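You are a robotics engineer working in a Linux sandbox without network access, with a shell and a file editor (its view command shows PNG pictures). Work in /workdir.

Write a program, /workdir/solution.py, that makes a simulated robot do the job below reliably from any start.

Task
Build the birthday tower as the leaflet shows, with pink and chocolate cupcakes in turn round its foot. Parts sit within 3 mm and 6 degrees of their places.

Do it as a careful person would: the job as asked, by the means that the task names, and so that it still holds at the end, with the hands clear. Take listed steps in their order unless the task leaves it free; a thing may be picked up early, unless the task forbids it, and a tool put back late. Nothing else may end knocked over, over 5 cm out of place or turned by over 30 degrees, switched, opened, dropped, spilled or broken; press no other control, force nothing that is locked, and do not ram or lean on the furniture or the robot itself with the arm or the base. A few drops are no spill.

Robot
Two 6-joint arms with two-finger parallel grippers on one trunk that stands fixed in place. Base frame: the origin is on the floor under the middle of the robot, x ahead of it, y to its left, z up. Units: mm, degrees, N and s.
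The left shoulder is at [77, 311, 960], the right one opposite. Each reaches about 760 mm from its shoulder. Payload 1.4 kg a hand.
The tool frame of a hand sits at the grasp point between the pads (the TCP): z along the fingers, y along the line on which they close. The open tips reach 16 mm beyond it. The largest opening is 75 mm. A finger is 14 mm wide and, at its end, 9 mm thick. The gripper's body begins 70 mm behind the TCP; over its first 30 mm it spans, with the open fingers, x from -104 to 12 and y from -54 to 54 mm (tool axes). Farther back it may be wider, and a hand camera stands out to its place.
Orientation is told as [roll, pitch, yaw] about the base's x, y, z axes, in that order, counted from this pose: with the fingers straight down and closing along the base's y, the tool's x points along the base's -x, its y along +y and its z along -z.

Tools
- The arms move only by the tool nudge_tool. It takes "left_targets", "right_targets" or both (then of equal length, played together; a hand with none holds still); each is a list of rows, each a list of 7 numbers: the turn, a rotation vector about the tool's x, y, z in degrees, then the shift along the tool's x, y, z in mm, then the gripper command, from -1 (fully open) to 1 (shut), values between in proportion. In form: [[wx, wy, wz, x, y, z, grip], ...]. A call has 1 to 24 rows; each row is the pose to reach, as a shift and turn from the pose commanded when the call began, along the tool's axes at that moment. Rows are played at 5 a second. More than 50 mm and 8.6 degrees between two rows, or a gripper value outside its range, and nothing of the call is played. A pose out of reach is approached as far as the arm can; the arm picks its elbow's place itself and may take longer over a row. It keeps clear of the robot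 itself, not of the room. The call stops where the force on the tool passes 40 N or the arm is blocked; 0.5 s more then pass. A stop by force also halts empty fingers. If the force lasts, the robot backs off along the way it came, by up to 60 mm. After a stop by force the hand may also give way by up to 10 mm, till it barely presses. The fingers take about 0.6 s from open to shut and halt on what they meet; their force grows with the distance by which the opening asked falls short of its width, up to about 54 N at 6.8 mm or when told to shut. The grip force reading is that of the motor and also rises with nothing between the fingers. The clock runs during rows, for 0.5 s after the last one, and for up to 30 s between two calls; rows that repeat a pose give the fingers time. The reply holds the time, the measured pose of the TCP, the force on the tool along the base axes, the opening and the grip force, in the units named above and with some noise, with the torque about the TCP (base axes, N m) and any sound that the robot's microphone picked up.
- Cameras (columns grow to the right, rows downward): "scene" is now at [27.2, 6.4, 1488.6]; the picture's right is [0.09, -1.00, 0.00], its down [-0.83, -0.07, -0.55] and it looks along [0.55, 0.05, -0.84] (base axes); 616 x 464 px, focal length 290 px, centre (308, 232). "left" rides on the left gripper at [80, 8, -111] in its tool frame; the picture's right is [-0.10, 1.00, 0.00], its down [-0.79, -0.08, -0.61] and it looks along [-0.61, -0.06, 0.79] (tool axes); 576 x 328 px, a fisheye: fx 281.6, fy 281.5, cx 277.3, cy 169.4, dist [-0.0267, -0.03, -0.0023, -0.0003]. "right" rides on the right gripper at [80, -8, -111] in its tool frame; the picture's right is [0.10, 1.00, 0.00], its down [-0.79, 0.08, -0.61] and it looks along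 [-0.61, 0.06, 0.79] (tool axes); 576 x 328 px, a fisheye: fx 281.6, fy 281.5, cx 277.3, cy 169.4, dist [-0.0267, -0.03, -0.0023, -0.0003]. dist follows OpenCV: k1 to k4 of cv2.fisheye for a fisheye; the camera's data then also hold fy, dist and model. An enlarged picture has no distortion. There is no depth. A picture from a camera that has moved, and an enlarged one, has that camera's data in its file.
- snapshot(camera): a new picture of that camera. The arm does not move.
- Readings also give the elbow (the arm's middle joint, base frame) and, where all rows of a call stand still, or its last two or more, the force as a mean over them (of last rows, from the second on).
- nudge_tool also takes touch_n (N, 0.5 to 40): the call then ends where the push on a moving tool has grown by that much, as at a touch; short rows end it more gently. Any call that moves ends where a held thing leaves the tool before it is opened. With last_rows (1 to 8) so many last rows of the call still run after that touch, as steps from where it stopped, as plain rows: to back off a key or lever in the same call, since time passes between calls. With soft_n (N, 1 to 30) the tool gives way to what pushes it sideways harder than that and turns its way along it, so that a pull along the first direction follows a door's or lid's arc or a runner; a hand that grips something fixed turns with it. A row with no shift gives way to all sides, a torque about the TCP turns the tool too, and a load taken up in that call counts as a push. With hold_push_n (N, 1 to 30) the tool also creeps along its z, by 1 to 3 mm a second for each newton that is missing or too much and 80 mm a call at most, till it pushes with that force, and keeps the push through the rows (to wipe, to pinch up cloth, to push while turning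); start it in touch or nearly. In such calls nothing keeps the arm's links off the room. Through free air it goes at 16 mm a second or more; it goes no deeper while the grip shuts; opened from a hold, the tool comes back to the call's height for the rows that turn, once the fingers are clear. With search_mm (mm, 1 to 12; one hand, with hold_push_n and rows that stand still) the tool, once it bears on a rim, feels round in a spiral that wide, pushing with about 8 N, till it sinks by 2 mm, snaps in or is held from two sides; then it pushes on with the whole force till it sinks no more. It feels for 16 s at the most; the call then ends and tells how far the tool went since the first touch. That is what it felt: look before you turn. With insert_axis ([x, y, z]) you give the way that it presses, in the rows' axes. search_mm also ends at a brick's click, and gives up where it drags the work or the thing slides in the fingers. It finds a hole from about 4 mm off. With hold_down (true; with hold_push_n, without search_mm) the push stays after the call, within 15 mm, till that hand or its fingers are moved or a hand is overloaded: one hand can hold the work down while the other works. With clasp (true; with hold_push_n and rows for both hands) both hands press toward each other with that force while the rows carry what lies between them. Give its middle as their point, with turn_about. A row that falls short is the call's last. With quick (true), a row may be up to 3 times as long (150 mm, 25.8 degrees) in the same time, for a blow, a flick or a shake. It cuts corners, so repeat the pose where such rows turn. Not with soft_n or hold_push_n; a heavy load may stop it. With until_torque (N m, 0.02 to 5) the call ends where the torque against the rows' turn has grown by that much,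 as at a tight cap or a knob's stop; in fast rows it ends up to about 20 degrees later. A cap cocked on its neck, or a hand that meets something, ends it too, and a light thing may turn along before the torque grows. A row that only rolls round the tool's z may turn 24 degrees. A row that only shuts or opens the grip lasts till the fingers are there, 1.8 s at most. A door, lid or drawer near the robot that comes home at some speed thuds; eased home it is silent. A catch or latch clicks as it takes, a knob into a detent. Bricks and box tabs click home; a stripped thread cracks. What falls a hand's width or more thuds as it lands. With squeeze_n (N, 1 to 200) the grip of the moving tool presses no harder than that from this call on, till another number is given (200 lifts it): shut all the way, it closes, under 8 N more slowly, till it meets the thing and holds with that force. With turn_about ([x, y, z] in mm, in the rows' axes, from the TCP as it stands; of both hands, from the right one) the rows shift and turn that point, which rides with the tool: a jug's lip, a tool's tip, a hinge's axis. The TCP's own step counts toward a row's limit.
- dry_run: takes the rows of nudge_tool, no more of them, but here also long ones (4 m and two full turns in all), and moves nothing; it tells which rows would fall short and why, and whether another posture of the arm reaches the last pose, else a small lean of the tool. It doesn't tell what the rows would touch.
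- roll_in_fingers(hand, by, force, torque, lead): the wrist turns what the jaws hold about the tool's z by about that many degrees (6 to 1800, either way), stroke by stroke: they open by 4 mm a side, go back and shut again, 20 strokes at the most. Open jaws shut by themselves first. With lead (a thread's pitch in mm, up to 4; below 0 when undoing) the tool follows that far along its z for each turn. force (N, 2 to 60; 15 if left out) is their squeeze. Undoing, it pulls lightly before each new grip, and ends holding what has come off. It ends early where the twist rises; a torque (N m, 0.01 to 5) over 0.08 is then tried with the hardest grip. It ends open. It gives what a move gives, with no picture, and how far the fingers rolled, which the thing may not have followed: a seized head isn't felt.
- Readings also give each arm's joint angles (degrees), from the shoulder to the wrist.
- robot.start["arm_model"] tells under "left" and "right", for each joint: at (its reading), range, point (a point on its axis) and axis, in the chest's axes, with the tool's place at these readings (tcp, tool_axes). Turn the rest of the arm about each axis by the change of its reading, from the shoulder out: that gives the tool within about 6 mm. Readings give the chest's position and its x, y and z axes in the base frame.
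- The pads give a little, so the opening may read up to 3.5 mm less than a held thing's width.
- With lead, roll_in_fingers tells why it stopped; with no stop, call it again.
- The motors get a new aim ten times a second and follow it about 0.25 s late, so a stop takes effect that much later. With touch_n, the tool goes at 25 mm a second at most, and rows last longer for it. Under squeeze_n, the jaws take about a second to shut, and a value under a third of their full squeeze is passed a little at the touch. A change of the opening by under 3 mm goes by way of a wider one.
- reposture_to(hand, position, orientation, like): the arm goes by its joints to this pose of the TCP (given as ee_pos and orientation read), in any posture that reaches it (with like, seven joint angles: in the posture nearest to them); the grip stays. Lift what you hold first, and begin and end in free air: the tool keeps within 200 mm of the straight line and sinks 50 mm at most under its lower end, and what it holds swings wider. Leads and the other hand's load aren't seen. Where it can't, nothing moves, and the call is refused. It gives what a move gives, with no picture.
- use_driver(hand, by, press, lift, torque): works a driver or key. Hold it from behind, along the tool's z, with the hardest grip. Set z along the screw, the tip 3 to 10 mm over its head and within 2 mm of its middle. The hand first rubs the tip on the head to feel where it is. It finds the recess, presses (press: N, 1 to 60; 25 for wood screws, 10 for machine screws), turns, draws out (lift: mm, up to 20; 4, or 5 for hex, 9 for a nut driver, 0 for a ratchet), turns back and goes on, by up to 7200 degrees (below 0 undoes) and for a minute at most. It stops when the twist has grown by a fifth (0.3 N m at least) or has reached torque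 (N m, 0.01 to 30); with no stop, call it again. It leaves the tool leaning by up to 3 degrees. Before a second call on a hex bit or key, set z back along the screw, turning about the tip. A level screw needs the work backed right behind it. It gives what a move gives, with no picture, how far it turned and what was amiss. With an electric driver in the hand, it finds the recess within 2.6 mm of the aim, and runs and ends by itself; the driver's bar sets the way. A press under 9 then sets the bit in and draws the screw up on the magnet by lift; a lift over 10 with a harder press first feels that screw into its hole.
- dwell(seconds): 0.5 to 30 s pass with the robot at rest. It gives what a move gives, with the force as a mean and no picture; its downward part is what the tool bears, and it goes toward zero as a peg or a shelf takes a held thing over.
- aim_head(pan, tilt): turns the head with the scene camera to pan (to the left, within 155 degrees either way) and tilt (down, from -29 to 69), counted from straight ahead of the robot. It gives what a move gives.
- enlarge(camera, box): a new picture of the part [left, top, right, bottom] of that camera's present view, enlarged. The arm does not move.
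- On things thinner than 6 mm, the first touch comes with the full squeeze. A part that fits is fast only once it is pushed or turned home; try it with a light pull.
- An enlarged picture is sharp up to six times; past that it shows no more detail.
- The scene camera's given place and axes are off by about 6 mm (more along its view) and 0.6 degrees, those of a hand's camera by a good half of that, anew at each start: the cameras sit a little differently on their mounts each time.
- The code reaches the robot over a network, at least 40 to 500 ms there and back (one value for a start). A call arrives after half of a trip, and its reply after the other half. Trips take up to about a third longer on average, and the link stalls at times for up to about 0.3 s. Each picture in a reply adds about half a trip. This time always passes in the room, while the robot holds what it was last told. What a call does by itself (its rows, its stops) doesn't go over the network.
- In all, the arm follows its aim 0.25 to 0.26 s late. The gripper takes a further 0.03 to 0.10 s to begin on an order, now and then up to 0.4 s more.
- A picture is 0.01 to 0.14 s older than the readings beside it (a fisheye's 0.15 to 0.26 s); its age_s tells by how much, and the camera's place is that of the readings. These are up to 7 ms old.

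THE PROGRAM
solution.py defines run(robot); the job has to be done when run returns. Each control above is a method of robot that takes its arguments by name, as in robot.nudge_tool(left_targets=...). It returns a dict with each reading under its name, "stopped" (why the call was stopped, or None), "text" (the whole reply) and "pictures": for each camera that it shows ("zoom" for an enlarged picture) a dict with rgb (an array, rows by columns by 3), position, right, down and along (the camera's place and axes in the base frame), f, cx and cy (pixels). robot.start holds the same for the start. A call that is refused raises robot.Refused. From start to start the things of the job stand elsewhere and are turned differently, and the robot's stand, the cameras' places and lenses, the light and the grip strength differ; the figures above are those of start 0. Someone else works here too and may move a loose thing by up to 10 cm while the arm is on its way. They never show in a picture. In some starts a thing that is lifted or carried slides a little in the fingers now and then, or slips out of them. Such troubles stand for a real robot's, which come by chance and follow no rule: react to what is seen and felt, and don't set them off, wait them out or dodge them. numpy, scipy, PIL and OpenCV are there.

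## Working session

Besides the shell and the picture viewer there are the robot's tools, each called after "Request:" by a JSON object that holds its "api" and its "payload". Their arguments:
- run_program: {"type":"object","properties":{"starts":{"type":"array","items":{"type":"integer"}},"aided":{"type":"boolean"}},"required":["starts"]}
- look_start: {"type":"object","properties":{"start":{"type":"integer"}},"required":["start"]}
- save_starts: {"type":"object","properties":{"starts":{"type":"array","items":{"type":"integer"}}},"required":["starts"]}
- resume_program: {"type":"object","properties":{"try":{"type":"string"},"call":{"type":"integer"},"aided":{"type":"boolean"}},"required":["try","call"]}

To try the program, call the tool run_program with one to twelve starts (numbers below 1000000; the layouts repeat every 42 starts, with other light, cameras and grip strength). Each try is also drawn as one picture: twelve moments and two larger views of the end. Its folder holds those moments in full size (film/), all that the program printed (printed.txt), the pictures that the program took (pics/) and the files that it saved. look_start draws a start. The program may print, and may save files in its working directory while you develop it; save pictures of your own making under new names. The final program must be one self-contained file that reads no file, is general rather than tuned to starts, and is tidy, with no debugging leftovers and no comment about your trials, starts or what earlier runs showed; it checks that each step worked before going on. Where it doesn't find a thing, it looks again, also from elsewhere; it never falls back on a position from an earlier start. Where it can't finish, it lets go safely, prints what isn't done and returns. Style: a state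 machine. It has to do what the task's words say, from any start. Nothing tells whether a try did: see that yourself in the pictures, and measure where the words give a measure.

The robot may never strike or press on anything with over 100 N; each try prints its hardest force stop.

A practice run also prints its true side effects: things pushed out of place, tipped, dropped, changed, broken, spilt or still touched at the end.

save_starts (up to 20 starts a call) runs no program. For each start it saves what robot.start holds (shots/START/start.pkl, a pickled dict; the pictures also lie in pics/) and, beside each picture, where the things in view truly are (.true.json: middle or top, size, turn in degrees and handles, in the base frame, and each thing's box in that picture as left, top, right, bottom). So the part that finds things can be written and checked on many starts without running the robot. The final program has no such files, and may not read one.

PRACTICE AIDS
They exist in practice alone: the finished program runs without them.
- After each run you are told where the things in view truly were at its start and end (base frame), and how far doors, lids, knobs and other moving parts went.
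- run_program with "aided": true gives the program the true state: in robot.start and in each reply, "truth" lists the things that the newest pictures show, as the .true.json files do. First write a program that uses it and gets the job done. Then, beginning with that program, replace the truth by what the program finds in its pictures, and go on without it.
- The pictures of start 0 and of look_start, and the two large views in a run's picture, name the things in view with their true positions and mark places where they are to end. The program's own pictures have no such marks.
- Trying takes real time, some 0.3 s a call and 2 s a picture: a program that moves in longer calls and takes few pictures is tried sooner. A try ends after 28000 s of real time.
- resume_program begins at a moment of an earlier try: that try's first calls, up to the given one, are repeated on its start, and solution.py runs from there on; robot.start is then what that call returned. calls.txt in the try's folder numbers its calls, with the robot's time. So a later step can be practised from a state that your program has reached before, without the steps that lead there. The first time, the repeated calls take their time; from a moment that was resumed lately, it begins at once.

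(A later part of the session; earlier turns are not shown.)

```bash
cd /workdir; sed -n 1,480p src/g_job.py
```

```text
# ---------------------------------------------------------------- the job

STANDOFF = 50.0         # an empty hand pauses this far back along its fingers
CAKE_STANDOFF = 72.0
HOVER = 12.0            # a carried part pauses this far over the mouth of its seat
SQUEEZE = -3.0          # the least merit that a grip may have when no better one is left
SECTOR = 62.0           # rings this far round from the arm's side of the stand are in easy reach


def backed(pose, distance=STANDOFF):
    return pose + -distance * pose.R[:, 2]


def withdrawn(tool, kind):
    """Where the open hand is clear of the part that it has set down."""
    return tool @ Pose([-25, 0, 0]) if kind is CAKE else backed(tool)


def levelled(tool):
    """The same tool pose with one finger straight over the other."""
    return Pose(tool.p, swing(tool.R[:, 1] * np.sign(tool.R[2, 1])) @ tool.R)


def pitch_on(held):
    """How far the fingers lean forward when the part that they hold like this is upright."""
    return np.degrees(np.arctan2(-held.R[0, 2], -held.R[2, 2]))


def holds(kind, fallen=False):
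    """The ways to grip a part, as lists of tool poses in its frame that differ only in heading."""
    if kind is CAKE:
        return [[Pose(UP * kind.waist, lean(heading, pitch, roll)) @ Pose([-66.5, 0, 0]) for heading in range(0, 360, 5)]
                for roll in (90, -90) for pitch in range(60, 86, 5)]
    depth = max(5 if kind.soft else 2, fallen * (17 - 0.9 * (kind.lying @ (UP * kind.waist))[2]))
    styles = [(pitch, 0) for pitch in ([*range(50, 76, 5), *range(-55, -29, 5)] if fallen else range(20, 51, 5))]
    if kind.soft and not fallen:
        styles += [(53, 1.5), (56, 3)]      # a flat hand reaches farther, but must grip higher to stay off the table
    return [[Pose(UP * (kind.waist + rise), lean(heading, pitch)) @ Pose(-(depth + rise) * UP) for heading in range(0, 360, 9)]
            for pitch, rise in styles]


def awkwardness(arm, tools):
    """Small costs for a hand twisted out of the arm's plane, a straight elbow, and a pose that has failed."""
    p, R = np.array([tool.p for tool in tools]), np.array([tool.R for tool in tools])
    headings = bearing(np.where(abs(R[:, 2:, 1]) > 0.7, R[..., 2], np.cross(R[..., 1], UP)))
    cost = 0.02 * abs(wrap(headings - bearing(p - arm.base))) + 0.1 * np.clip(65 - arm.solve(p, R)[0][:, 2], 0, 40)
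    for failed in arm.shunned:
        cost += 2 * (norm(p - failed.p, axis=1) < 90) * (norm(rotvec(R @ failed.R.T), axis=1) < 12)
    return cost


class Job:
    """The state machine: each state is a method that returns the next one."""

    PATIENCE = 70       # states that may pass without another part being seated

    def __init__(self, robot):
        self.robot, self.gauge, self.pans = robot, Gauge(), cycle((0, 10, -10))
        self.arms = {name: Arm(robot, self.gauge, name) for name in ('left', 'right')}
        self.layout, self.scene, self.berth, self.parked = Layout(self.gauge), None, None, set()
        self.step, self.arm, self.turning = STEPS[0], None, None
        self.part = self.seat = self.hold = self.held = None
        self.aligned = 0    # how often the stand was turned to suit the cake
        self.strikes = 0    # setbacks with the part that is in the hand

    def run(self, state=None):
        state, most, idle = state or self.survey, 0, 0
        while state and idle < self.PATIENCE:
            try:
                mark(self, state)
                state = state()
            except (Setback, self.robot.Refused) as setback:
                print(f'Setback: {setback}.')
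                note('SETBACK', setback)
                state = self.survey if state == self.recover else self.recover
            seated = len(self.layout.seated(*STEPS))
            most, idle = max(most, seated), 0 if seated > most else idle + 1
        self.finish()

    # ---- moves

    def travel(self, arm, goal):
        balls = hand_balls(arm.gap)
        if self.held and arm is self.arm:
            balls = np.r_[balls, self.part.balls(self.held)]
        way, margin = route(arm, goal, balls, self.layout.airspace())
        self.parked.discard(arm)
        arm.move(*way, speed=70 if margin < 10 else 130 if self.held else 200)

    def park(self, *arms):
        for arm in arms:
            side = np.sign(arm.base[1])
            pose, laden = Pose([240, 540 * side, 1020], lean(45 * side, 15)), self.held and arm is self.arm
            if arm not in self.parked and not arm.load:
                if self.layout.fixtures:
                    self.travel(arm, pose)
                if not laden:
                    arm.rehome(pose)
                self.parked.add(arm)

    def use(self, name):
        self.park(*(arm for arm in self.arms.values() if arm.name != name))
        self.arm = self.arms[name]
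        return self.arm

    def face(self, arm, centre, heading, pitch, height, distance):
        """Takes the hand to a clear pose like this one before a point; False if there is none."""
        side = np.sign(arm.base[1])
        poses = [Pose(centre * [1, 1, 0] + UP * (height + rise) - (distance + back) * radial(heading + twist),
                      lean(heading + twist, pitch))
                 for twist in (0, 15 * side, 30 * side) for back in range(0, 180, 20) for rise in (0, 30, 60)]
        clear, room = assess(arm, np.array([pose.p for pose in poses]), np.array([pose.R for pose in poses]),
                             hand_balls(arm.gap), self.layout.blocks())
        fit = np.flatnonzero((clear > 40) & (room > 8))
        if len(fit):
            self.travel(arm, poses[fit[0]])
        return len(fit) > 0

    # ---- looks

    def missing(self, kind):
        """How many parts of a kind are neither seated, nor seen, nor in the hand."""
        return len(self.layout.vacant(kind)) - len(self.layout.loose(kind)) - bool(self.held and self.part.kind is kind)

    def find_loose(self, view, kind, upset):
        """Adds the missing parts that a view shows as they were laid out or, if need be, anywhere and anyhow."""
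        layout, missing, fallen = self.layout, self.missing(kind), []
        places = WORKSPACE[norm((WORKSPACE - self.gauge.stand().p)[:, :2], axis=1) > STAND_RADIUS + 10]
        found = spot(view, kind, places + UP * kind.rest) if missing else []
        if missing and layout.fixtures and (upset or len(found) < missing):
            if kind is CAKE:
                fallen = spot(view, kind, np.r_[layout.floor() + UP * kind.plunge, layout.seat(kind, 0).p + grid(20, 4)])
            else:
                fallen = spot(view, kind, layout.floor()) + spot(view, kind, layout.floor(), fallen=True)
            note('fallen', *[(round(s.share, 2), round(s.met.mean(), 2), s.pose.p.round().tolist(), round(s.pose.tilt)) for s in fallen])
            for sighting in fallen:
                sighting.share = min(sighting.share - 0.1, sighting.met.mean() + 0.1)
        note('survey', kind.name, missing, *[(round(s.share, 2), s.pose.p.round().tolist()) for s in found])
        for sighting in distinct(view, kind, [s for s in found + fallen if layout.is_new(s.pose @ kind.middle)])[:missing]:
            pose = sighting.pose if sighting in fallen else upright(*sighting.pose.p[:2], kind.rest, sighting.pose.yaw)
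            layout.parts.append(Part(kind, pose, upset=sighting in fallen))

    def sight_stand(self, camera, view, reach=0, turns=(0,), least=0.45):
        """Fits the stand near where it is believed to be, and learns from the fit."""
        guess, slack, model = self.gauge.stand(), [30, 30, 30, 6, 6, 10], self.layout.among_seated(stand_model)
        self.layout.hide(view, self.layout.loose(*STEPS))
        guesses = sweep(view, model, guess, reach, 4, turns, 4) if reach else [guess]
        sighting = best_sighting(view, model, guesses, slack, (20, 14, 10, 8, 6, 4, 3) if reach else (10, 7, 5))
        sighting = Sighting(view, model, sighting.pose, slack)
        note('stand', camera.name, sighting.share, guess.step_to(sighting.pose))
        if sighting.share < least:
            raise Setback('the stand is not where it was')
        camera.learn_stand(sighting)
        return sighting.pose

    def find_stand(self, view):
        """Finds the stand in the head's view, wherever it has got to."""
        known, doubt = self.gauge.stand(), 21 if self.layout.seated(*STEPS) else 45
        stand = spot_stand(view, self.layout.among_seated(stand_model), known.yaw, doubt)
        if not stand:
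            raise Setback('the stand is not to be seen')
        note('survey stand', stand.share, known.step_to(stand.pose))
        if norm((stand.pose.p - known.p)[:2]) > 6 or abs(wrap(stand.pose.yaw - known.yaw)) > 2:
            self.gauge.shift_stand(stand.pose, 50)
        self.scene.learn_stand(stand)
        view.pose = self.scene.eye()

    # ---- states

    def survey(self):
        """Finds the stand and the loose parts with the head's camera, and checks the seated ones."""
        layout = self.layout
        self.park(*self.arms.values())
        if not layout.fixtures:
            self.robot.aim_head(pan=next(self.pans), tilt=55)
            self.scene = Camera(self.robot, self.gauge, 'scene', self.robot.snapshot(camera='scene')['pictures']['scene'])
        view = self.scene.panorama()
        self.find_stand(view)
        if self.held:
            hide_arm(view, self.arm)
            view.cover(self.part.kind.hull(self.arm.pose @ self.held))
        layout.parts = [part for part in layout.parts if part.seat is None or not layout.is_gone(view, part)]
        upset = [kind for kind in STEPS if self.missing(kind) or any(part.upset for part in layout.loose(kind))]
        layout.parts = layout.seated(*STEPS)
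        for kinds in ((PILLAR, CAKE, CANDLE), (PINK, CHOCOLATE)):
            layout.hide(view, layout.parts)
            for kind in kinds:
                self.find_loose(view, kind, kind in upset)
                if not layout.fixtures and self.missing(kind) and (self.strikes < 3 or not layout.loose(kind)):
                    raise Setback(f'a {kind.name} is not to be seen')
        if not self.part and all(map(layout.loose, STEPS)):
            layout.note_fixtures(view, View(self.scene.lens, view.pose, self.scene.cast))
            note('counter', layout.fixtures['counter'])
            self.berth = layout.berth()
        if self.held:
            return self.carry
        if not self.arms['right'].calibrated:
            return self.calibrate
        return self.search if self.step and self.missing(self.step) else self.choose

    def calibrate(self):
        """Shows the stand to a hand's camera from several sides, and from over the hand's parts."""
        arm = self.use(next(name for name, arm in self.arms.items() if not arm.calibrated))
        centre, side = self.gauge.stand().p, np.sign(arm.base[1])
        parts = np.mean([part.pose.p for part in self.layout.parts if part.kind.hand == arm.name], 0)
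        ahead, across = bearing(centre - arm.base), bearing(centre - parts)
        views = [(ahead, 20, 910, 60), (ahead - 45 * side, 35, 880, 60), (ahead + 40 * side, 30, 890, 60),
                 (ahead, 20, 860, 190), (across, 20, 910, 230)]
        for index, view in enumerate(views):
            if self.face(arm, centre, *view):
                self.sight_stand(arm, arm.look(centre, 125), 24 if index else 48, (0,) if index else range(-6, 7, 3))
            if not index and not arm.learn_fingers():
                raise Setback(f'the {arm.name} fingertips do not stand out')
        arm.calibrated = True
        note(self.gauge.state)
        return self.survey if self.arms['right'].calibrated else self.calibrate

    def search(self):
        """Looks with the hands' cameras where the head cannot see; ends the job if no part is left to go on with."""
        kind, stand = self.step, self.gauge.stand().p
        for name in sorted(self.arms, key=lambda name: name != kind.hand):
            side = np.sign(self.arms[name].base[1])
            for centre in stand + [[110, 50 * side, 0], [200, 280 * side, 0], [0, 280 * side, 0]]:
                if self.missing(kind) and self.face(self.use(name), centre, bearing(centre - self.arm.base), 5, 960, 170):
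                    view = self.arm.look(centre, 260)
                    self.layout.hide(view, self.layout.parts)
                    self.find_loose(view, kind, True)
        return self.choose if self.layout.loose(kind) else None

    def choose(self):
        """Decides on the next move of the leaflet's steps; after each step all is looked over."""
        layout = self.layout
        kind = next((kind for kind in STEPS if layout.vacant(kind)), None)
        if kind is not self.step or kind and not layout.loose(kind):
            self.step = kind
            return self.survey
        if kind is None:
            return None
        self.turning = None if layout.strays(*STEPS) else self.plan_turn(kind)
        self.use('left' if self.turning else kind.hand)
        if self.turning:
            return self.turn
        self.plan_transfer(kind)
        return self.fetch_cake if kind is CAKE else self.fetch

    def ring_angles(self, rings):
        """How far round these rings lie from the side of the stand that faces the left arm."""
        stand = self.gauge.stand()
        return wrap(stand.yaw + bearing(rings) - bearing(self.arms['left'].base - stand.p))

    def plan_turn(self, kind):
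        """The empty ring by which to move the stand and the angle to turn it by, if that is called for."""
        layout = self.layout
        rings = np.concatenate([flavour.seats[layout.vacant(flavour)] for flavour in (PINK, CHOCOLATE)])
        angles = self.ring_angles(rings)
        handles = np.flatnonzero(abs(angles) <= SECTOR + 8)
        if not len(handles):
            return None
        if kind is PILLAR:
            if layout.seated(PILLAR) or norm(self.berth - self.gauge.stand().p) < 35:
                return None
            return rings[abs(angles).argmin()], 0.0
        wanted = self.ring_angles(kind.seats[layout.vacant(kind)])
        if len(rings) == 1 and layout.loose(CAKE):
            turns = [goal - angles[0] for goal in range(-45, 46, 5)]
            *worth, now = (plan[0] for plan in self.plan_cake(*turns, 0))
            eased = np.convolve(np.pad(worth, 2, 'wrap'), np.ones(5) / 5, 'valid') - 0.003 * np.abs(turns)
            self.aligned += 1
            if now < eased.max() - 0.7 * self.aligned or abs(angles[0]) > SECTOR:
                return rings[0], turns[eased.argmax()]
            return None
        if (abs(wanted) <= SECTOR).any() and len(handles) > 1:
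            return None

        def worth(option):
            beyond = np.sort(np.maximum(abs(wrap(wanted + option[1])) - 47, 0))[:2]
            return -beyond.sum() - 0.5 * beyond[0] - 0.05 * abs(option[1])

        return max(((rings[handle], goal - angles[handle]) for handle in handles for goal in range(-60, 61, 5)), key=worth)

    def turn(self):
        """Grips an empty ring and slides or turns the stand by it."""
        arm, (ring, angle), stand = self.arm, self.turning, self.gauge.stand()
        goal = upright(*self.berth, stand.yaw + angle)
        stages = [Pose(*stage) for stage in zip(*between(stand, goal, np.linspace(0, 1, int(abs(angle) / 12) + 2)))]
        options = [(twist, pitch) for twist in range(-40, 41, 10) for pitch in range(10, 41, 10)]
        grips = [Pose(ring + UP * 1.5, lean(bearing(-ring) + twist, pitch)) @ Pose([-3, 0, -16]) for twist, pitch in options]
        fixed = self.layout.surroundings()[1:]
        worth = np.minimum(
            merit(arm, [[stand @ grip + UP * 8, backed(stand @ grip)] for grip in grips], 62, self.layout.blocks()),
            merit(arm, [[stage @ grip for stage in stages] + [backed(goal @ grip)] for grip in grips], 62, fixed))
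        best = (worth - np.abs(options) @ [0.02, 0.03] - awkwardness(arm, [stand @ grip for grip in grips]) / 2).argmax()
        note('turn', ring, angle, goal.p, options[best], worth[best])
        if worth[best] < SQUEEZE:
            raise Setback('the stand cannot be turned from here')
        grip = grips[best]
        arm.set_gap(62)
        self.travel(arm, backed(stand @ grip))
        stand = self.sight_stand(arm, arm.look(stand.p, 125), 8)
        arm.move(stand @ grip + UP * 7, speed=70)
        arm.settle(stand @ grip, tolerance=1.5)
        arm.set_gap(0)
        note('ring gap', arm.gap)
        if abs(arm.gap - 48) > 4:
            raise Setback('the fingers missed the ring')
        grip = stand.inv() @ arm.pose
        try:
            ticks = np.linspace(0, 1, int(max(abs(angle) / 4, norm(goal.p - stand.p) / 8)) + 4)[1:]
            path = [Pose(*stage) @ grip for stage in zip(*between(stand, goal, ticks ** 2 * (3 - 2 * ticks)))]
            arm.follow([arm.solve(pose.p, pose.R)[0] for pose in path], free=False)
            arm.relax()
        finally:
            arm.set_gap(62)
            self.gauge.shift_stand(arm.pose @ grip.inv(), 10)
        note('lag', goal.step_to(self.gauge.stand()))
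        arm.move(backed(arm.pose + UP * 10), speed=70)
        self.sight_stand(arm, arm.look(self.gauge.stand().p, 125), 40, range(-24, 25, 4))
        return self.choose

    def rate_places(self, kind, tools, blocks):
        """The merit and the cost of setting down a part with each of these tool poses."""
        arm = self.arms[kind.hand]
        stations = [[tool, withdrawn(tool, kind), tool + UP * (kind.plunge + HOVER)] for tool in tools]
        worth, cost = merit(arm, stations, kind.gaps, blocks), awkwardness(arm, tools)
        if kind is CAKE:
            eye, stand = self.scene.eye().p, self.gauge.stand().p
            for point, weight in ((stand + CAKE.seats[0] + CAKE.middle, 0.1), (stand, 0.03)):
                cost += [weight * max(95 - forearm_gap(arm, tool, eye, point), 0) if fit > -10 else 0
                         for tool, fit in zip(tools, worth)]
        return worth, cost

    def plan_cake(self, *turns):
        """For each of these turns of the stand, the best grip on the cake: its worth, merit and pose."""
        arm, layout, stand = self.arms['right'], self.layout, self.gauge.stand()
        part, seat = layout.loose(CAKE)[0], Pose(stand.p + CAKE.seats[0])
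        blocks, best, rated = layout.blocks(part), [(-np.inf,)] * len(turns), {}
        for family in holds(CAKE):
            picks, side = [part.pose @ hold for hold in family], np.sign(family[0].R[2, 1])
            dip = np.degrees(np.arcsin(-family[0].R[2, 2]))
            pick = merit(arm, [[tool, backed(tool, CAKE_STANDOFF), tool + UP * 60] for tool in picks], 15 + dip, blocks)
            if side not in rated:
                rated[side] = np.array(self.rate_places(CAKE, [seat @ levelled(hold) for hold in family], blocks))
            cost = 0.15 * dip + awkwardness(arm, picks) / 2
            for index, quarter in product(range(len(turns)), range(4)):
                shift = round((stand.yaw + turns[index]) / 5) + 18 * quarter
                place, extra = np.roll(rated[side], -shift, 1)
                both = np.minimum(pick, place + 2)
                worth = np.minimum(both, 7) - cost - extra / 2
                if worth.max() > best[index][0]:
                    best[index] = worth.max(), both[worth.argmax()], family[worth.argmax()]
        return best

    def choose_seat(self, kind):
        """Pillars and candles go in from the far side; cupcakes leave empty rings to turn the stand by."""
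        layout, seats = self.layout, self.layout.vacant(kind)
        for stray in layout.strays(kind):
            return min(seats, key=lambda seat: norm(layout.seat(kind, seat).p - stray.pose.p))
        if not kind.soft:
            return max(seats, key=lambda seat: norm(layout.seat(kind, seat).p - self.arm.base))
        angles = dict(zip(seats, abs(self.ring_angles(kind.seats[seats]))))
        near = [seat for seat in seats if angles[seat] <= SECTOR] or seats
        return min(near, key=lambda seat: (((seat + 1) % 4 in seats) + ((seat - 1) % 4 in seats), angles[seat]))

    def plan_transfer(self, kind):
        """Chooses a part, a seat and a grip that suits both."""
        arm, layout, self.seat = self.arm, self.layout, self.choose_seat(kind)
        fallen = [part for part in layout.loose(kind) if part.fallen]
        parts, seat = (layout.strays(kind) or fallen)[:1] or layout.loose(kind), layout.seat(kind, self.seat)
        if kind is PILLAR and parts[0].fallen and parts[0].pose.R[:, 2] @ (parts[0].pose.p - arm.base) < 0:
            parts[0].pose = parts[0].pose @ Pose(UP * kind.height, rot([180, 0, 0]))

        def blindness(tools, pose, blocks):
            eyes = np.array([backed(tool) @ arm.mount.p for tool in tools])
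            return 6 * hiddenness(eyes, pose @ np.outer([0.3, 1, 1.7], kind.middle), blocks)

        def rate_seating(family):
            if kind.soft and parts[0].fallen:
                return 8, 0.05 * abs(pitch_on(family[0].inv()))
            tools, blocks = [seat @ hold for hold in family], layout.blocks(*layout.strays(kind)[:1])
            room, cost = self.rate_places(kind, tools, blocks)
            cost += blindness(tools, seat, blocks) + 0.2 * abs(pitch_on(family[0].inv()) - kind.pitch)
            return room[(room - cost).argmax()], cost[(room - cost).argmax()]

        def options():
            for family in holds(kind, parts[0].fallen):
                place, extra = rate_seating(family)
                for part in parts:
                    tools, blocks = [part.pose @ hold for hold in family], layout.blocks(part)
                    pick = merit(arm, [[tool, backed(tool), tool + UP * kind.lift] for tool in tools], kind.gaps, blocks)
                    cost = awkwardness(arm, tools) + blindness(tools, part.pose, blocks) + 0.01 * part.pose.p[0]
                    best = (pick - cost).argmax()
                    both = min(pick[best], place)
                    yield both - cost[best] - extra + 3 * min(both, 0), both, family[best], part

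        choices = [(*self.plan_cake(0)[0], parts[0])] if kind is CAKE else options()
        _, room, self.hold, self.part = max(choices, key=lambda choice: choice[0])
        note('plan', kind.name, self.part.pose.p, self.seat, room, pitch_on(self.hold.inv()))
        if room < (0 if self.part.fallen and not kind.soft else SQUEEZE):
            self.give_up(f'no grip on a {kind.name} has room')

    def give_up(self, reason):
        """Leaves the chosen part for now; a place that disappoints again and again is not tried any more."""
        self.layout.misses.append(self.part.pose @ self.part.kind.middle)
        raise Setback(reason)

    def take(self, held):
        """Notes that the part is in the hand now, at this pose."""
        self.layout.parts.remove(self.part)
        self.held, self.strikes = held, 0

    def fetch(self):
        """Looks at the part from close by, grips it and lifts it out."""
        arm, part, kind = self.arm, self.part, self.part.kind
        if part.fallen:
            self.layout.misses.append(part.pose @ kind.middle)
        arm.set_gap(kind.gaps[1])
        self.travel(arm, backed(part.pose @ self.hold))
        view = arm.look(part.pose @ kind.middle, 70)
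        guesses = sweep(view, kind.model, part.pose, 22, 2, range(-15, 16, 5) if part.fallen else (0,))
        sighting = best_sighting(view, kind.model, guesses, LEANING if part.upset else [8, 8, 3, 0.3, 0.3, 10])
        note('part', sighting.share, part.pose.step_to(sighting.pose))
        if sighting.share < 0.45:
            self.give_up(f'the {kind.name} is not where it was')
        seen = Pose(sighting.pose.p, part.pose.R @ swing(sighting.pose.R[:, 2] @ part.pose.R).T)
        moved, part.pose = norm(part.pose.step_to(seen)) > 9, seen
        if moved:
            return self.choose
        if kind.soft and not part.upset:
            self.layout.hide(view, self.layout.parts)
            if any(s.share > 0.6 for flavour in (PINK, CHOCOLATE) for s in spot(view, flavour, part.pose.p + grid(80, 4))):
                raise Setback('another cupcake has been put beside it')
        tool = part.pose @ self.hold
        arm.move(backed(tool, 12), tool, speed=70)
        arm.settle(tool, tolerance=1.0)
        arm.set_gap(0, kind.squeeze)
        if kind.soft:
            arm.wait()
        note('gap', arm.gap, arm.pose.step_to(tool))
        if not arm.grips(kind):
            raise Setback(f'the fingers missed the {kind.name}')
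        if kind.soft:
            arm.set_gap(arm.gap - 3.5, kind.squeeze)    # from here on the fingers cannot close far enough to crush it
        held = arm.pose.inv() @ part.pose
        self.take(held + [0, -(held @ (UP * kind.waist))[1], 0])
        arm.move(arm.pose + UP * kind.lift, speed=50)
        return self.put_back if kind.soft and part.fallen else self.carry

    def fetch_cake(self):
        """Slips the fingers along the rim of the cake's plate, pinches it and lifts the cake."""
        arm, part, dip = self.arm, self.part, -self.hold.R[2, 2]
        gap = 14 + 60 * dip
        arm.set_gap(gap)
        self.travel(arm, backed(part.pose @ self.hold, CAKE_STANDOFF))
        view = arm.look(arm.pose @ [35, 0, 55], 80)
        sighting = best_sighting(view, cake_model, sweep(view, cake_model, part.pose, 12, 2), [4, 4, 3, 0.3, 0.3, 0.5], (12, 8, 5, 3))
        note('part', sighting.share, part.pose.step_to(sighting.pose))
        if sighting.share < 0.45:
            raise Setback('the cake is not where it was')
        part.pose = Pose(sighting.pose.p, part.pose.R)
        tool = part.pose @ self.hold + UP * -14 * dip
        arm.move(backed(tool, CAKE_STANDOFF - 3), tool, speed=60)
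        arm.settle(tool, tolerance=1.2)
        arm.set_gap(0)
        note('closing', arm.gap, tool.step_to(arm.pose))
        if not arm.grips(CAKE):
            raise Setback('the fingers missed the plate')
        self.take(levelled(self.hold).inv())
        arm.load = CAKE_WEIGHT, self.held @ CAKE.middle
        arm.move(tool + UP * 60, speed=30)
        note('lifted', arm.gap, tool.step_to(arm.pose), arm.sag)
        return self.carry

    def sight_held(self, view):
        """Finds how the part sits in the fingers now; it may have slid or swung between them."""
        arm, kind, tool = self.arm, self.part.kind, self.arm.pose
        if not arm.grips(kind):
            raise Setback(f'the {kind.name} slipped out')
        model = gripped(kind.model, self.held, arm.gap / kind.width if kind.soft else 1)
        axes, ray = np.kron(np.eye(2), tool.R), (tool.p - view.pose.p) / norm(tool.p - view.pose.p)
```

```bash
cd /workdir; sed -n 480,710p src/g_job.py
```

```text
        def fit(guesses, slide, turn):
            slack = axes @ np.diag(np.square([slide, 0.6, slide, 0.8, turn, 0.8])) @ axes.T
            return best_sighting(view, model, guesses, slack, CLOSE_FIT)

        def ranged(pose):
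            """The picture tells the part's direction far better than its distance, and slides go downward."""
            firmness = ray / np.square([1, 1, 1 + norm(np.cross(pose.p - tool.p, ray))])
            return pose + -ray * (firmness @ (pose.p - tool.p)) / (firmness @ ray + 0.08)

        sighting = fit([tool], 1, 1.5)
        note('held', sighting.share, tool.step_to(sighting.pose) @ axes, arm.gap)
        if sighting.share < 0.75 or norm(sighting.pose.p - tool.p) > 2:
            guesses = sweep(view, model, tool, 16, 2, range(-42, 43, 3), 5, tool.R[:, [2, 0, 1]])
            slid = fit(guesses + [sighting.pose], 3, 4)
            note('slid', slid.share, tool.step_to(slid.pose) @ axes)
            if slid.share > sighting.share + 0.06:
                sighting = fit([ranged(slid.pose), Pose(ranged(slid.pose).p, tool.R)], 0.6, 6)
        if sighting.share < 0.4:
            raise Setback(f'the {kind.name} is not to be seen in the fingers')
        note('in hand', tool.step_to(ranged(sighting.pose)))
        self.held = tool.inv() @ ranged(sighting.pose) @ self.held

    def is_askew(self):
        """Whether a cupcake is held so that the hand would have no room, or its camera no view of the ring."""
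        return self.part.kind.soft and not 0 < pitch_on(self.held) < 58

    def carry(self):
        """Brings the part over its seat, or over another if that has no room, with the hand on the best side."""
        kind, layout = self.part.kind, self.layout
        if self.is_askew():
            return self.put_back
        for least, index in product((SQUEEZE, 2 * SQUEEZE), sorted(layout.vacant(kind), key=lambda seat: seat != self.seat)):
            seat = layout.seat(kind, index)
            tools = [seat @ upright(0, 0, 0, yaw) @ self.held.inv() for yaw in range(0, 360, 90 if kind is CAKE else 2)]
            worth, cost = self.rate_places(kind, tools, layout.blocks())
            best = (worth - cost + 3 * np.minimum(worth, 0)).argmax()
            note('carry', worth[best], cost[best])
            if worth[best] > least:
                self.seat = index
                self.travel(self.arm, tools[best] + UP * (kind.plunge + HOVER))
                return self.insert
        raise Setback(f'held like this, the {kind.name} has no room at its seat')

    def sight_seat(self, view):
        """Where the seat is, as a view of the hand's camera shows it."""
        arm, kind, layout = self.arm, self.part.kind, self.layout
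        view.cover(kind.hull(arm.pose @ self.held))
        if kind is CANDLE:
            cake = layout.seated(CAKE)[0]
            model = layout.among_seated(cake_model, cake.pose, *layout.seated(PILLAR, PINK, CHOCOLATE, CAKE))
            support = Sighting(view, model, layout.pose(cake), [3, 3, 2, 0.4, 0.4, 3], CLOSE_FIT)
            note('cake', support.share, layout.pose(cake).step_to(support.pose))
            support = support.pose
        else:
            support = self.sight_stand(arm, view)
        return arm.eye() @ view.pose.inv() @ support @ Pose(kind.seats[self.seat])

    def sight_cake(self):
        """Finds the carried cake and the stand under it with the head's camera; returns the seat."""
        arm, tool = self.arm, self.arm.pose
        if not arm.grips(CAKE):
            raise Setback('the cake slipped out')
        view, model = self.scene.look(self.gauge.stand().p + UP * 60, 150), gripped(cake_model, self.held)
        hide_arm(view, arm)
        guesses = sweep(view, model, tool, 16, 2, range(-21, 22, 3))
        sighting = best_sighting(view, model, guesses, [9, 9, 0.05, 2, 2, 9])
        note('above', sighting.share, tool.step_to(sighting.pose))
        if sighting.share < 0.45:
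            raise Setback('the cake is not to be seen in the fingers')
        self.held = tool.inv() @ sighting.pose @ self.held
        view.cover(CAKE.hull(tool @ self.held))
        try:
            self.sight_stand(self.scene, view, least=0.7)
        except Setback:
            self.check_pillars()
        return view.pose @ self.scene.eye().inv() @ self.layout.seat(CAKE, 0)

    def check_pillars(self):
        """Looks under the carried cake with the hand's camera, for when the arm hides the stand from the head."""
        view = self.arm.look(self.gauge.stand().p + UP * 60, 110)
        shares = [Sighting(view, pillar_model, self.layout.pose(pillar), [3, 3, 2, 0.5, 0.5, 3], CLOSE_FIT).share
                  for pillar in self.layout.seated(PILLAR)]
        note('pillars', np.array(shares))
        if sorted(shares)[-2] < 0.5:
            raise Setback('the pillars are not where they were')

    def insert(self):
        """Lines the part up with its seat as a camera shows both, and sets it down."""
        arm, kind, bias = self.arm, self.part.kind, ORIGIN
        for detour in (None, None, 180, 0, 90):
            if kind is CAKE:
                seat = self.sight_cake()
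            else:
                view = arm.look(arm.pose @ self.held.p, 70)
                self.sight_held(view)
                if self.is_askew():
                    return self.put_back
                before, seat = self.sight_grip(view), self.sight_seat(view)
            pose = arm.pose @ self.held
            note('seat', pose.p - seat.p, pose.tilt)
            turn = seat.R @ rot(UP * 90 * round(wrap(pose.yaw - seat.yaw) / 90)) if kind is CAKE else swing(pose.R[:, 2]) @ pose.R
            target = Pose(seat.p, turn) @ self.held.inv()
            if detour is not None:
                # A cupcake that the rim of its ring has tipped leans toward the ring's middle.
                tipped = kind.soft and pose.tilt > 4
                bias = bias + 2 * radial(bearing(pose.R[:, 2])) if tipped else 2 * radial(bearing(target.R[:, 2]) + detour)
            aim, tip = target + bias, self.held @ (UP * kind.bodies[0][1])
            arm.move(aim + UP * (kind.plunge + 3), speed=50)
            arm.settle(aim + UP * (kind.plunge + 2.2), tip, 0.7)
            arm.move(aim + UP * (-1 if kind.soft else -3), speed=22, free=False)
            miss = arm.pose @ tip - target @ tip
            note('insert', miss, arm.pose.step_to(target)[3:])
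            if miss[2] < (0.7 if kind is CAKE else 0.45) * kind.plunge and norm(miss[:2]) < 4.5:
                if kind is CAKE:
                    return self.release
                after = self.sight_grip(arm.look(arm.pose @ self.held.p, 70))
                note('grip', before, after)
                if after[0] > before[0] - 0.2 and after[1] - before[1] < 0.35 * kind.plunge:
                    return self.release
            arm.move(arm.pose + UP * (kind.plunge + HOVER - miss[2]), speed=40, free=False)
        raise Setback(f'the {kind.name} does not go into its seat')

    def sight_grip(self, view):
        """How well the held part shows where it should, and how far it has ridden up in the fingers."""
        kind, tool = self.part.kind, self.arm.pose
        model = gripped(sunk(kind.model), self.held, self.arm.gap / kind.width if kind.soft else 1)
        sighting = Sighting(view, model, tool, [0.7, 0.7, 4, 2, 2, 0.5], CLOSE_FIT)
        return sighting.share, (sighting.pose.p - tool.p)[2]

    def let_go(self):
        """Opens the fingers and draws them back; returns where the part was left."""
        arm, kind = self.arm, self.part.kind
        if arm.load:
            arm.load, arm.sag = None, np.zeros(6)
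        arm.relax()
        arm.set_gap(kind.gaps[1])
        pose, self.held = arm.pose @ self.held, None
        return pose

    def release(self):
        """Lets go, draws back and checks how the part stands."""
        arm, part, kind, layout = self.arm, self.part, self.part.kind, self.layout
        seat = layout.seat(kind, self.seat)
        pose = seat @ upright(0, 0, 0, 90 * round(wrap(self.let_go().yaw - seat.yaw) / 90))
        part.seat, part.pose = self.seat, self.gauge.stand().inv() @ pose
        layout.parts.append(part)
        arm.move(withdrawn(arm.pose, kind), speed=50)
        view = (self.scene if kind is CAKE else arm).look(pose @ kind.middle, max(70, 1.5 * kind.radius))
        if kind is CAKE:
            hide_arm(view, arm)
        sighting = Sighting(view, sunk(kind.model) if kind.soft else kind.model, pose, [3, 3, 1.5, 2, 2, 5], CLOSE_FIT)
        note('placed', sighting.share, pose.step_to(sighting.pose))
        if sighting.share < 0.55:
            astray = best_sighting(view, kind.model, sweep(view, kind.model, pose + UP * 3, 16, 2), [8, 8, 4, 8, 8, 10])
            note('astray', astray.share, pose.step_to(astray.pose))
            if astray.share > max(sighting.share + 0.15, 0.5) and norm(astray.pose.p - pose.p) > 4:
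                print(f'The {kind.name} does not sit in its place and is gripped again.')
                part.seat, part.pose, part.upset = None, astray.pose, True
            elif sighting.share < 0.35:
                raise Setback(f'the {kind.name} is not to be seen in its place')
        return self.choose

    def resting_places(self):
        """Tool poses that set the held part down where it came from or, a cupcake, on a free spot of the tray."""
        part, held = self.part, self.held
        if part.kind is CAKE:
            return [part.pose @ self.hold]
        if not part.kind.soft:
            return [part.pose @ upright(0, 0, 0, yaw) @ held.inv() for yaw in range(0, 360, 10)]
        # Set down with a lean, a cupcake rights itself.
        pitch, blocks = np.clip(pitch_on(held), -30, 48), self.layout.blocks()
        rise = 17 * abs(np.sin(np.radians(pitch_on(held) - pitch)))
        spots = sorted(self.layout.spots, key=lambda spot: -clearance(np.r_[spot + UP * 50, 20][None], blocks))
        return [Pose(spot + UP * rise, lean(bearing(spot - self.arm.base) + twist, pitch)) @ Pose(-held.p)
                for spot in spots[:len(spots) - len(self.layout.loose(PINK, CHOCOLATE))] for twist in range(-60, 61, 10)]

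    def put_back(self):
        """Sets the part in the hand down, to be gripped anew."""
        arm, part, kind, tools = self.arm, self.part, self.part.kind, self.resting_places()
        worth = merit(arm, [[tool, withdrawn(tool, kind), tool + UP * kind.lift] for tool in tools], kind.gaps, self.layout.blocks())
        tool = tools[(worth - awkwardness(arm, tools) - [0.01 * norm(tool.p - arm.base) for tool in tools]).argmax()]
        note('put back', tool.p, worth.max())
        self.travel(arm, tool + UP * max(kind.lift, 30))
        arm.move(tool + UP * (kind.plunge + 3), speed=50)
        with suppress(Setback):
            arm.settle(tool + UP * (kind.plunge + 2))
            arm.move(tool + -UP, speed=22, free=False)
        part.pose = self.let_go()
        self.layout.parts.append(part)
        arm.move(withdrawn(arm.pose, kind), speed=50)
        return self.survey

    def recover(self):
        """Backs the hand out of the work, with what it still holds, so that all can be looked at anew."""
        arm = self.arm
        if self.held:
            arm.wait()
            if not arm.grips(self.part.kind):
                self.held = arm.load = None
        if arm and arm not in self.parked:
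            arm.shunned.append(arm.pose)
            if not self.held:
                arm.set_gap(min(arm.gap + 14, arm.OPENING))
            at_plate = abs(arm.pose.R[2, 1]) > 0.7 and not self.held
            arm.move(withdrawn(arm.pose, CAKE) if at_plate else arm.pose + UP * 25, speed=50)
        self.strikes += 1
        if self.held and self.strikes % 2 == 0:
            return self.put_back
        return self.carry if self.held and self.part.kind is CAKE else self.survey

    def finish(self):
        """Sets down what is still held, clears the hands and tells what isn't done."""
        for arm in 2 * list(self.arms.values()):
            with suppress(Setback, self.robot.Refused):
                if self.held:
                    self.put_back()
                self.park(arm)
        for kind in STEPS:
            if self.layout.vacant(kind):
                print(f'Not done: {len(self.layout.vacant(kind))} of {len(kind.seats)} ({kind.name}) not in place.')
        if not any(map(self.layout.vacant, STEPS)):
            print('The tower is built.')


def run(robot):
    Job(robot).run()
```

```bash
cd /workdir; grep -n -i -e setback runs/057_start20/notes.txt; awk '/STATE fetch_cake/{f=1} f' runs/057_start20/notes.txt | cut -c1-220 | head -90
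```

```text
161:182 322 SETBACK the left arm was held up: stopped in row 7 (left hand): the held thing left the tool; the commanded pose is now the measured one
183:198 353 SETBACK the pink cupcake is not to be seen in the fingers
464:523 888 SETBACK the right hand does not come to rest in its place
480:546 920 SETBACK the right hand does not come to rest in its place
524:591 1002 SETBACK the cake is not where it was
557:611 1044 SETBACK the cake is not where it was
485 817 STATE fetch_cake
488 832 lagging [-0.36  1.06  0.9  -1.54 -0.17 -0.24]
490 834 part 0.83 [-1.58  0.3   1.54  0.1  -0.36 -0.  ]
491 837 lagging [-0.11  0.18  1.24  1.47  0.11 -0.56]
493 840 lagging [-0.    0.33  0.   -0.    0.89 -0.  ]
495 843   settle 3 [2.76 2.05 1.64] [0.61 0.78 0.79] [ 0.24  0.31 -0.65]
496 844 closing 4.5 [ 6.67  0.4  14.68 -0.68 -2.67  1.16]
497 846 lagging [-0.09  0.99 -0.96 -0.44  0.28 -0.32]
498 848 lifted 4.5 [-6.47  0.51 43.15 -0.09  2.22  0.21] [-0.15  0.01 -1.49  1.22 -0.35  0.22]
498 848 STATE carry
498 848 carry 2.88 0.83
500 855 lagging [-0.39  0.26 -0.23  2.09  0.12  0.82]
501 857 STATE insert
502 857 above 0.81 [-4.51  2.22 -0.    0.45  0.52 -0.78]
502 857 stand scene 0.21 [-0.22  0.34 -0.2   0.05 -0.03  0.16]
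503 857 pillars [0.62 0.95 0.8  1.  ]
503 857 seat [-6.09  6.2  17.87] 1.56
504 859 lagging [ 0.07  0.09 -0.82  0.19  0.01 -0.17]
507 863 lagging [-0.    0.    0.71  0.73  0.    0.71]
509 866 lagging [-0.    0.    0.66  0.75  0.    0.66]
511 869 lagging [-0.    0.   -0.07  1.09  0.    0.64]
513 872 lagging [-0.    0.    0.    0.98  0.09  0.75]
515 875 lagging [-0.   -0.    0.    0.76 -0.02  0.73]
517 879 lagging [-0.    0.    0.    0.83  0.19  0.74]
519 882 lagging [0.   0.   0.   0.51 0.12 0.67]
521 885 lagging [-0.    0.63  0.    0.49 -0.07 -0.  ]
523 888 SETBACK the right hand does not come to rest in its place
523 888 STATE recover
525 891 lagging [ 0.    0.56 -0.57 -2.28  0.   -0.  ]
526 892 STATE carry
526 892 carry 0.17 2.82
527 894 lagging [-0.01 -0.4  -0.33  0.56 -0.17  1.73]
528 895 STATE insert
529 895 above 0.83 [-0.01  0.02 -0.    0.2  -0.03 -0.1 ]
529 895 stand scene 0.18 [-1.18 -0.32  0.74  0.67  0.03 -0.  ]
530 895 pillars [0.37 0.92 0.85 0.96]
530 895 seat [ 0.8   1.   14.95] 1.41
534 902 lagging [-0.    0.    0.37  1.09  0.    0.63]
536 905 lagging [0.   0.   0.35 0.98 0.   0.6 ]
538 908 lagging [ 0.   -0.    0.    1.09  0.01  0.7 ]
542 914 lagging [0.   0.   0.   1.01 0.13 0.82]
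544 917 lagging [0.   0.   0.   0.82 0.09 0.74]
546 920 SETBACK the right hand does not come to rest in its place
546 920 STATE recover
548 923 lagging [ 0.    0.83 -0.37 -2.54 -0.   -0.  ]
549 925 STATE put_back
549 925 put back [ 672.42 -336.7   788.54] 8.0
551 932 lagging [-0.36 -0.13  0.51  0.34 -0.55  1.68]
554 937 lagging [0.   0.   0.   1.26 1.2  0.25]
556 940 lagging [0.   0.   0.   0.81 1.01 0.27]
558 943 lagging [0.   0.   0.   0.35 0.78 0.48]
560 946 lagging [0.   0.   0.   0.45 0.67 0.75]
562 949 lagging [ 0.    0.   -0.    1.    0.55  0.97]
564 952 lagging [ 0.26  0.8  -0.    0.67  0.43 -0.  ]
566 955 lagging [ 0.    0.   -0.    1.27  0.63  0.55]
573 965 lagging [-0.19  0.11  1.63  1.33 -0.32  0.43]
574 966 STATE survey
576 974 lagging [-0.13 -0.3  -0.96 -1.08  0.32 -0.34]
584 977 survey stand 0.95 [-0.07  0.04 -0.17  0.02 -0.08  0.01]
584 977 seated pillar 0.76 [ 0.93  0.79  0.04  0.31 -0.74  0.  ]
584 977 seated pillar 0.77 [ 1.33 -0.5   0.12 -0.23 -0.33 -0.  ]
584 977 seated pillar 0.64 [ 0.27  0.35  0.02  0.55 -0.25  0.  ]
584 977 seated pillar 0.76 [ 1.65  0.57  0.13  0.33 -0.74  0.  ]
584 977 seated pink cupcake 0.85 [-0.07  1.19 -0.02 -0.98  0.25  0.  ]
584 977 seated pink cupcake 0.9 [ 2.14  0.55  0.34  0.31  0.12 -0.  ]
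584 977 seated pink cupcake 0.9 [ 0.71 -1.08  0.2  -0.44  0.42 -0.  ]
584 977 seated pink cupcake 0.89 [ 1.81 -1.65  0.22  0.4   0.15  0.  ]
584 977 seated chocolate cupcake 0.93 [ 0.8  -2.09  0.02  0.    0.07  0.  ]
584 977 seated chocolate cupcake 0.93 [-0.58 -0.6  -0.19  0.34  0.03 -0.  ]
584 977 seated chocolate cupcake 0.83 [ 0.83 -0.1  -0.01  0.24  0.3  -0.  ]
584 977 seated chocolate cupcake 0.96 [ 1.59 -0.96  0.1   0.12  0.38 -0.  ]
584 977 survey pillar 0
584 977 fallen
584 977 survey cake 1
584 977 survey candle 4 (0.81, [440.0, -419.0, 762.0]) (0.8, [446.0, -324.0, 762.0]) (0.8, [443.0, -372.0, 762.0]) (0.79, [437.0, -467.0, 762.0])
584 977 survey pink cupcake 0
584 977 survey chocolate cupcake 0
584 977 STATE search
585 991 lagging [-0.02 -0.62 -0.78 -0.65 -0.02 -0.04]
587 992 fallen
587 992 survey cake 1 (0.51, [652.0, -409.0, 785.0])
587 992 STATE choose
587 992 plan cake [ 652.45 -408.9   785.  ] 0 4.52 0.0
587 992 STATE fetch_cake
589 1001 lagging [-0.07  1.11  0.02 -1.71 -0.39 -0.28]
591 1002 part 0.39 [ 9.28 -4.56  3.06  0.05 -0.02 -0.  ]
591 1002 SETBACK the cake is not where it was
591 1002 STATE recover
593 1006 lagging [ 0.13  0.13  0.66  0.27 -0.23 -0.21]
594 1007 STATE survey
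```

```bash
cd /workdir; ls runs/057_start20 | head -20; awk '/STATE fetch_cake/{f=1} f' runs/052_start20/notes.txt | cut -c1-200 | head -30; grep -n "CAKE" src/c_models.py; for d in runs/05[127]_start*; do echo $d $(awk '/STATE fetch_cake/{f=1} /STATE release/{if(f)exit} f' $d/notes.txt | grep settle | awk '{print $4}' | tr '\n' ' '); done
```

```text
calls.txt
film
film.png
notes.txt
pics
printed.txt
solution.py
states.pkl
views.pkl
419 712 STATE fetch_cake
422 728 part 0.74 [-0.87  2.58  1.21 -0.35 -0.29 -0.  ]
424 733   settle 1 [ 0.59  0.43 -1.97] [-0.34  0.78 -1.41] [-0.35  0.79  0.12]
425 734 closing 4.9 [ 5.78 -2.89 13.02  0.01 -3.41 -0.19]
426 737 lifted 4.9 [-2.46  0.69 49.16  0.38  1.07 -0.07] [ 0.02 -0.34 -0.01 -0.2   0.02  0.1 ]
426 737 STATE carry
426 737 carry 4.74 0.68
427 742 STATE insert
428 742 above 0.97 [-4.05 -2.32 -0.   -0.41 -0.74 -1.72]
428 742 stand scene 0.97 [-0.9  -0.07  0.85  0.27  0.32 -0.08]
428 742 seat [-2.85  0.77 20.87] 1.28
433 749   settle 4 [-0.25  0.63 -1.67] [-0.16  0.58 -0.08] [-0.41 -0.15  0.16]
434 751 insert [1.96 0.39 2.69] [-0.27  1.27 -0.31]
434 751 STATE release
438 754 placed 0.99 [ 0.96  0.1   0.24 -0.06 -0.26  0.51]
438 754 STATE choose
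438 754 STATE survey
446 761 survey stand 0.94 [ 0.14  0.04 -0.3   0.09  0.1   0.05]
446 761 seated pink cupcake 0.87 [-0.43  0.57 -0.01 -0.97  0.26  0.  ]
446 761 seated pink cupcake 0.87 [ 0.55 -0.72  0.08  0.44  0.01 -0.  ]
446 761 seated chocolate cupcake 0.89 [-0.17 -0.28 -0.19  0.31 -0.01 -0.01]
446 761 seated chocolate cupcake 0.8 [ 1.06 -1.18  0.04  0.19  0.22  0.  ]
446 761 seated chocolate cupcake 0.96 [ 2.21  1.09  0.13 -0.02  0.46  0.  ]
446 761 seated cake 0.98 [ 1.05  0.15  0.08  0.06 -0.2   0.48]
446 761 survey pillar 0
446 761 survey cake 0
446 761 survey candle 4 (0.81, [448.0, -322.0, 762.0]) (0.8, [445.0, -370.0, 762.0]) (0.8, [438.0, -466.0, 762.0]) (0.79, [441.0, -418.0, 762.0])
446 761 survey pink cupcake 0
446 761 survey chocolate cupcake 0
446 761 STATE choose
11:CAKE_WEIGHT = 3.5
243:CAKE = Kind('cake', 'right', cake_model, [(50, -9, 0), (PLATE_RADIUS, 0, 4), (57, 4, 11), (53, 11, 62), (39, 62, 67)],
249:STEPS = [PILLAR, PINK, CHOCOLATE, CAKE, CANDLE]
runs/051_start43 1 0
runs/051_start50 1 2
runs/051_start52 0 3
runs/051_start53 3 2
runs/051_start54 0 3
runs/051_start56 0 2
runs/051_start57 0 2
runs/051_start58 0 1
runs/051_start59 0 2
runs/051_start60 1 0
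runs/052_start20 1 4
runs/052_start21 1 0
runs/052_start22
runs/052_start23 0 3
runs/052_start24 0 1
runs/052_start25 0 1
runs/052_start26 1 1
runs/052_start27 1 1
runs/052_start28 0 2
runs/052_start29 0 2
runs/057_start20 3
runs/057_start21 0 0
runs/057_start22 0 1
runs/057_start24 1 3
runs/057_start43 1 1
runs/057_start61 0 2
runs/057_start63 0 1
runs/057_start64 0 1
```

```bash
cd /workdir; ls runs/057_start20/*.png; sed -n 500,526p runs/057_start20/calls.txt | cut -c1-300
```

```text
runs/057_start20/film.png
500 855.0 s nudge_tool
501 856.6 s dwell
502 856.7 s enlarge
503 857.3 s enlarge
504 858.9 s nudge_tool
505 860.4 s dwell
506 861.8 s nudge_tool
507 863.2 s nudge_tool
508 864.8 s dwell
509 866.1 s nudge_tool
510 867.7 s dwell
511 869.1 s nudge_tool
512 870.6 s dwell
513 872.2 s nudge_tool
514 873.8 s dwell
515 875.4 s nudge_tool
516 876.9 s dwell
517 878.6 s nudge_tool
518 880.2 s dwell
519 881.8 s nudge_tool
520 883.3 s dwell
521 884.7 s nudge_tool
522 886.3 s dwell
523 887.5 s nudge_tool
524 889.0 s dwell
525 890.6 s nudge_tool
526 892.2 s dwell
```

View /workdir/runs/057_start20/film.png

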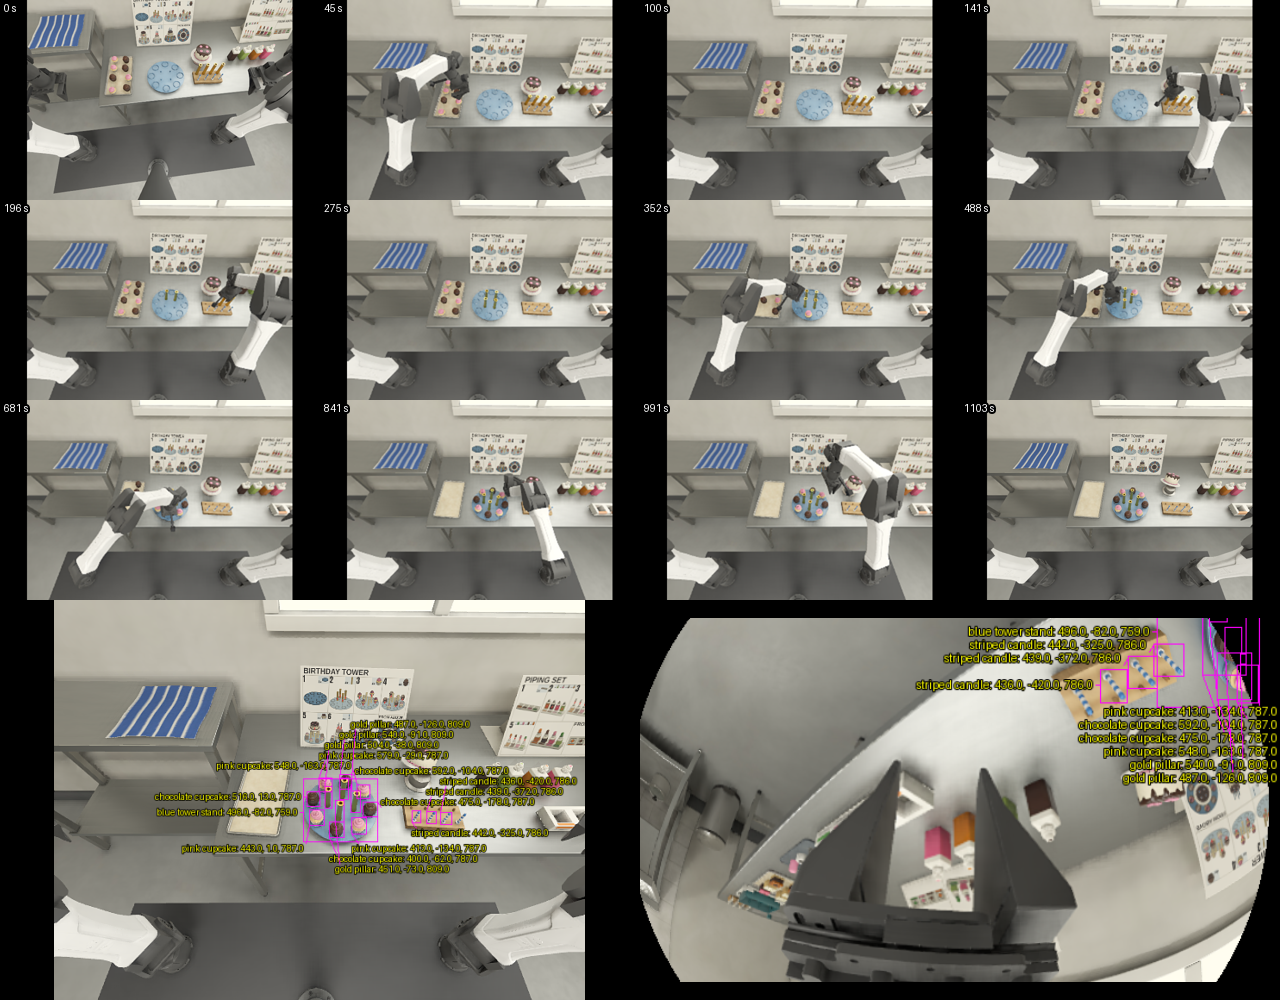

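```bash
cd /workdir; cat runs/057_start20/printed.txt; ls runs/057_start20/pics | tail -60 | tr '\n' ' '; cat tmp/v1.py
```

```text
Setback: the left arm was held up: stopped in row 7 (left hand): the held thing left the tool; the commanded pose is now the measured one.
Setback: the pink cupcake is not to be seen in the fingers.
Setback: the right hand does not come to rest in its place.
Setback: the right hand does not come to rest in its place.
Setback: the cake is not where it was.
Setback: the cake is not where it was.
Not done: 1 of 1 (cake) not in place.
Not done: 4 of 4 (candle) not in place.
580_zoom.json 580_zoom.png 630_zoom.json 630_zoom.png 631_zoom.json 631_zoom.png 632_zoom.json 632_zoom.png 633_zoom.json 633_zoom.png 634_zoom.json 634_zoom.png 635_zoom.json 635_zoom.png 639_zoom.json 639_zoom.png 643_zoom.json 643_zoom.png 650_zoom.json 650_zoom.png 651_zoom.json 651_zoom.png 652_zoom.json 652_zoom.png 653_zoom.json 653_zoom.png 654_zoom.json 654_zoom.png 655_zoom.json 655_zoom.png 657_zoom.json 657_zoom.png 659_zoom.json 659_zoom.png 664_zoom.json 664_zoom.png 671_zoom.json 671_zoom.png 672_zoom.json 672_zoom.png 673_zoom.json 673_zoom.png 674_zoom.json 674_zoom.png 675_zoom.json 675_zoom.png 676_zoom.json 676_zoom.png 678_zoom.json 678_zoom.png 680_zoom.json 680_zoom.png 683_zoom.json 683_zoom.png 687_zoom.json 687_zoom.png 689_zoom.json 689_zoom.png 692_zoom.json 692_zoom.png import sys;sys.path.insert(0,'/workdir')
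from devlib import *
run=sys.argv[1];V=views(run);ims=[]
for c in map(int,sys.argv[2:]):
    v,j=mkview(V[c]);a=j.arms.get(V[c]['cam'],j.arm)
    im=v.lens['rgb'].copy()
    st=j.gauge.stand()
    o=Outline(v,stand_model,st)
    for p in o.pixels:cv2.circle(im,tuple(int(x) for x in p*16),14,(255,255,0),-1,cv2.LINE_AA,4)
    if j.held:
        k=j.part.kind;o=Outline(v,gripped(k.model,j.held,a.gap/k.width if k.soft else 1),a.pose)
        for p in o.pixels:cv2.circle(im,tuple(int(x) for x in p*16),18,(0,255,0),-1,cv2.LINE_AA,4)
    cv2.putText(im,str(c),(5,20),0,0.7,(255,255,0),2);ims.append(im)
    print(c,im.shape,a.joints())
h=max(i.shape[0] for i in ims);w=max(i.shape[1] for i in ims);n=3
ims=[np.pad(i,((0,h-i.shape[0]),(0,w-i.shape[1]),(0,0))) for i in ims];ims+=[ims[0]*0]*(-len(ims)%n)
cv2.imwrite('/workdir/tmp/o.png',np.vstack([np.hstack(ims[i:i+n]) for i in range(0,len(ims),n)])[...,::-1])
```

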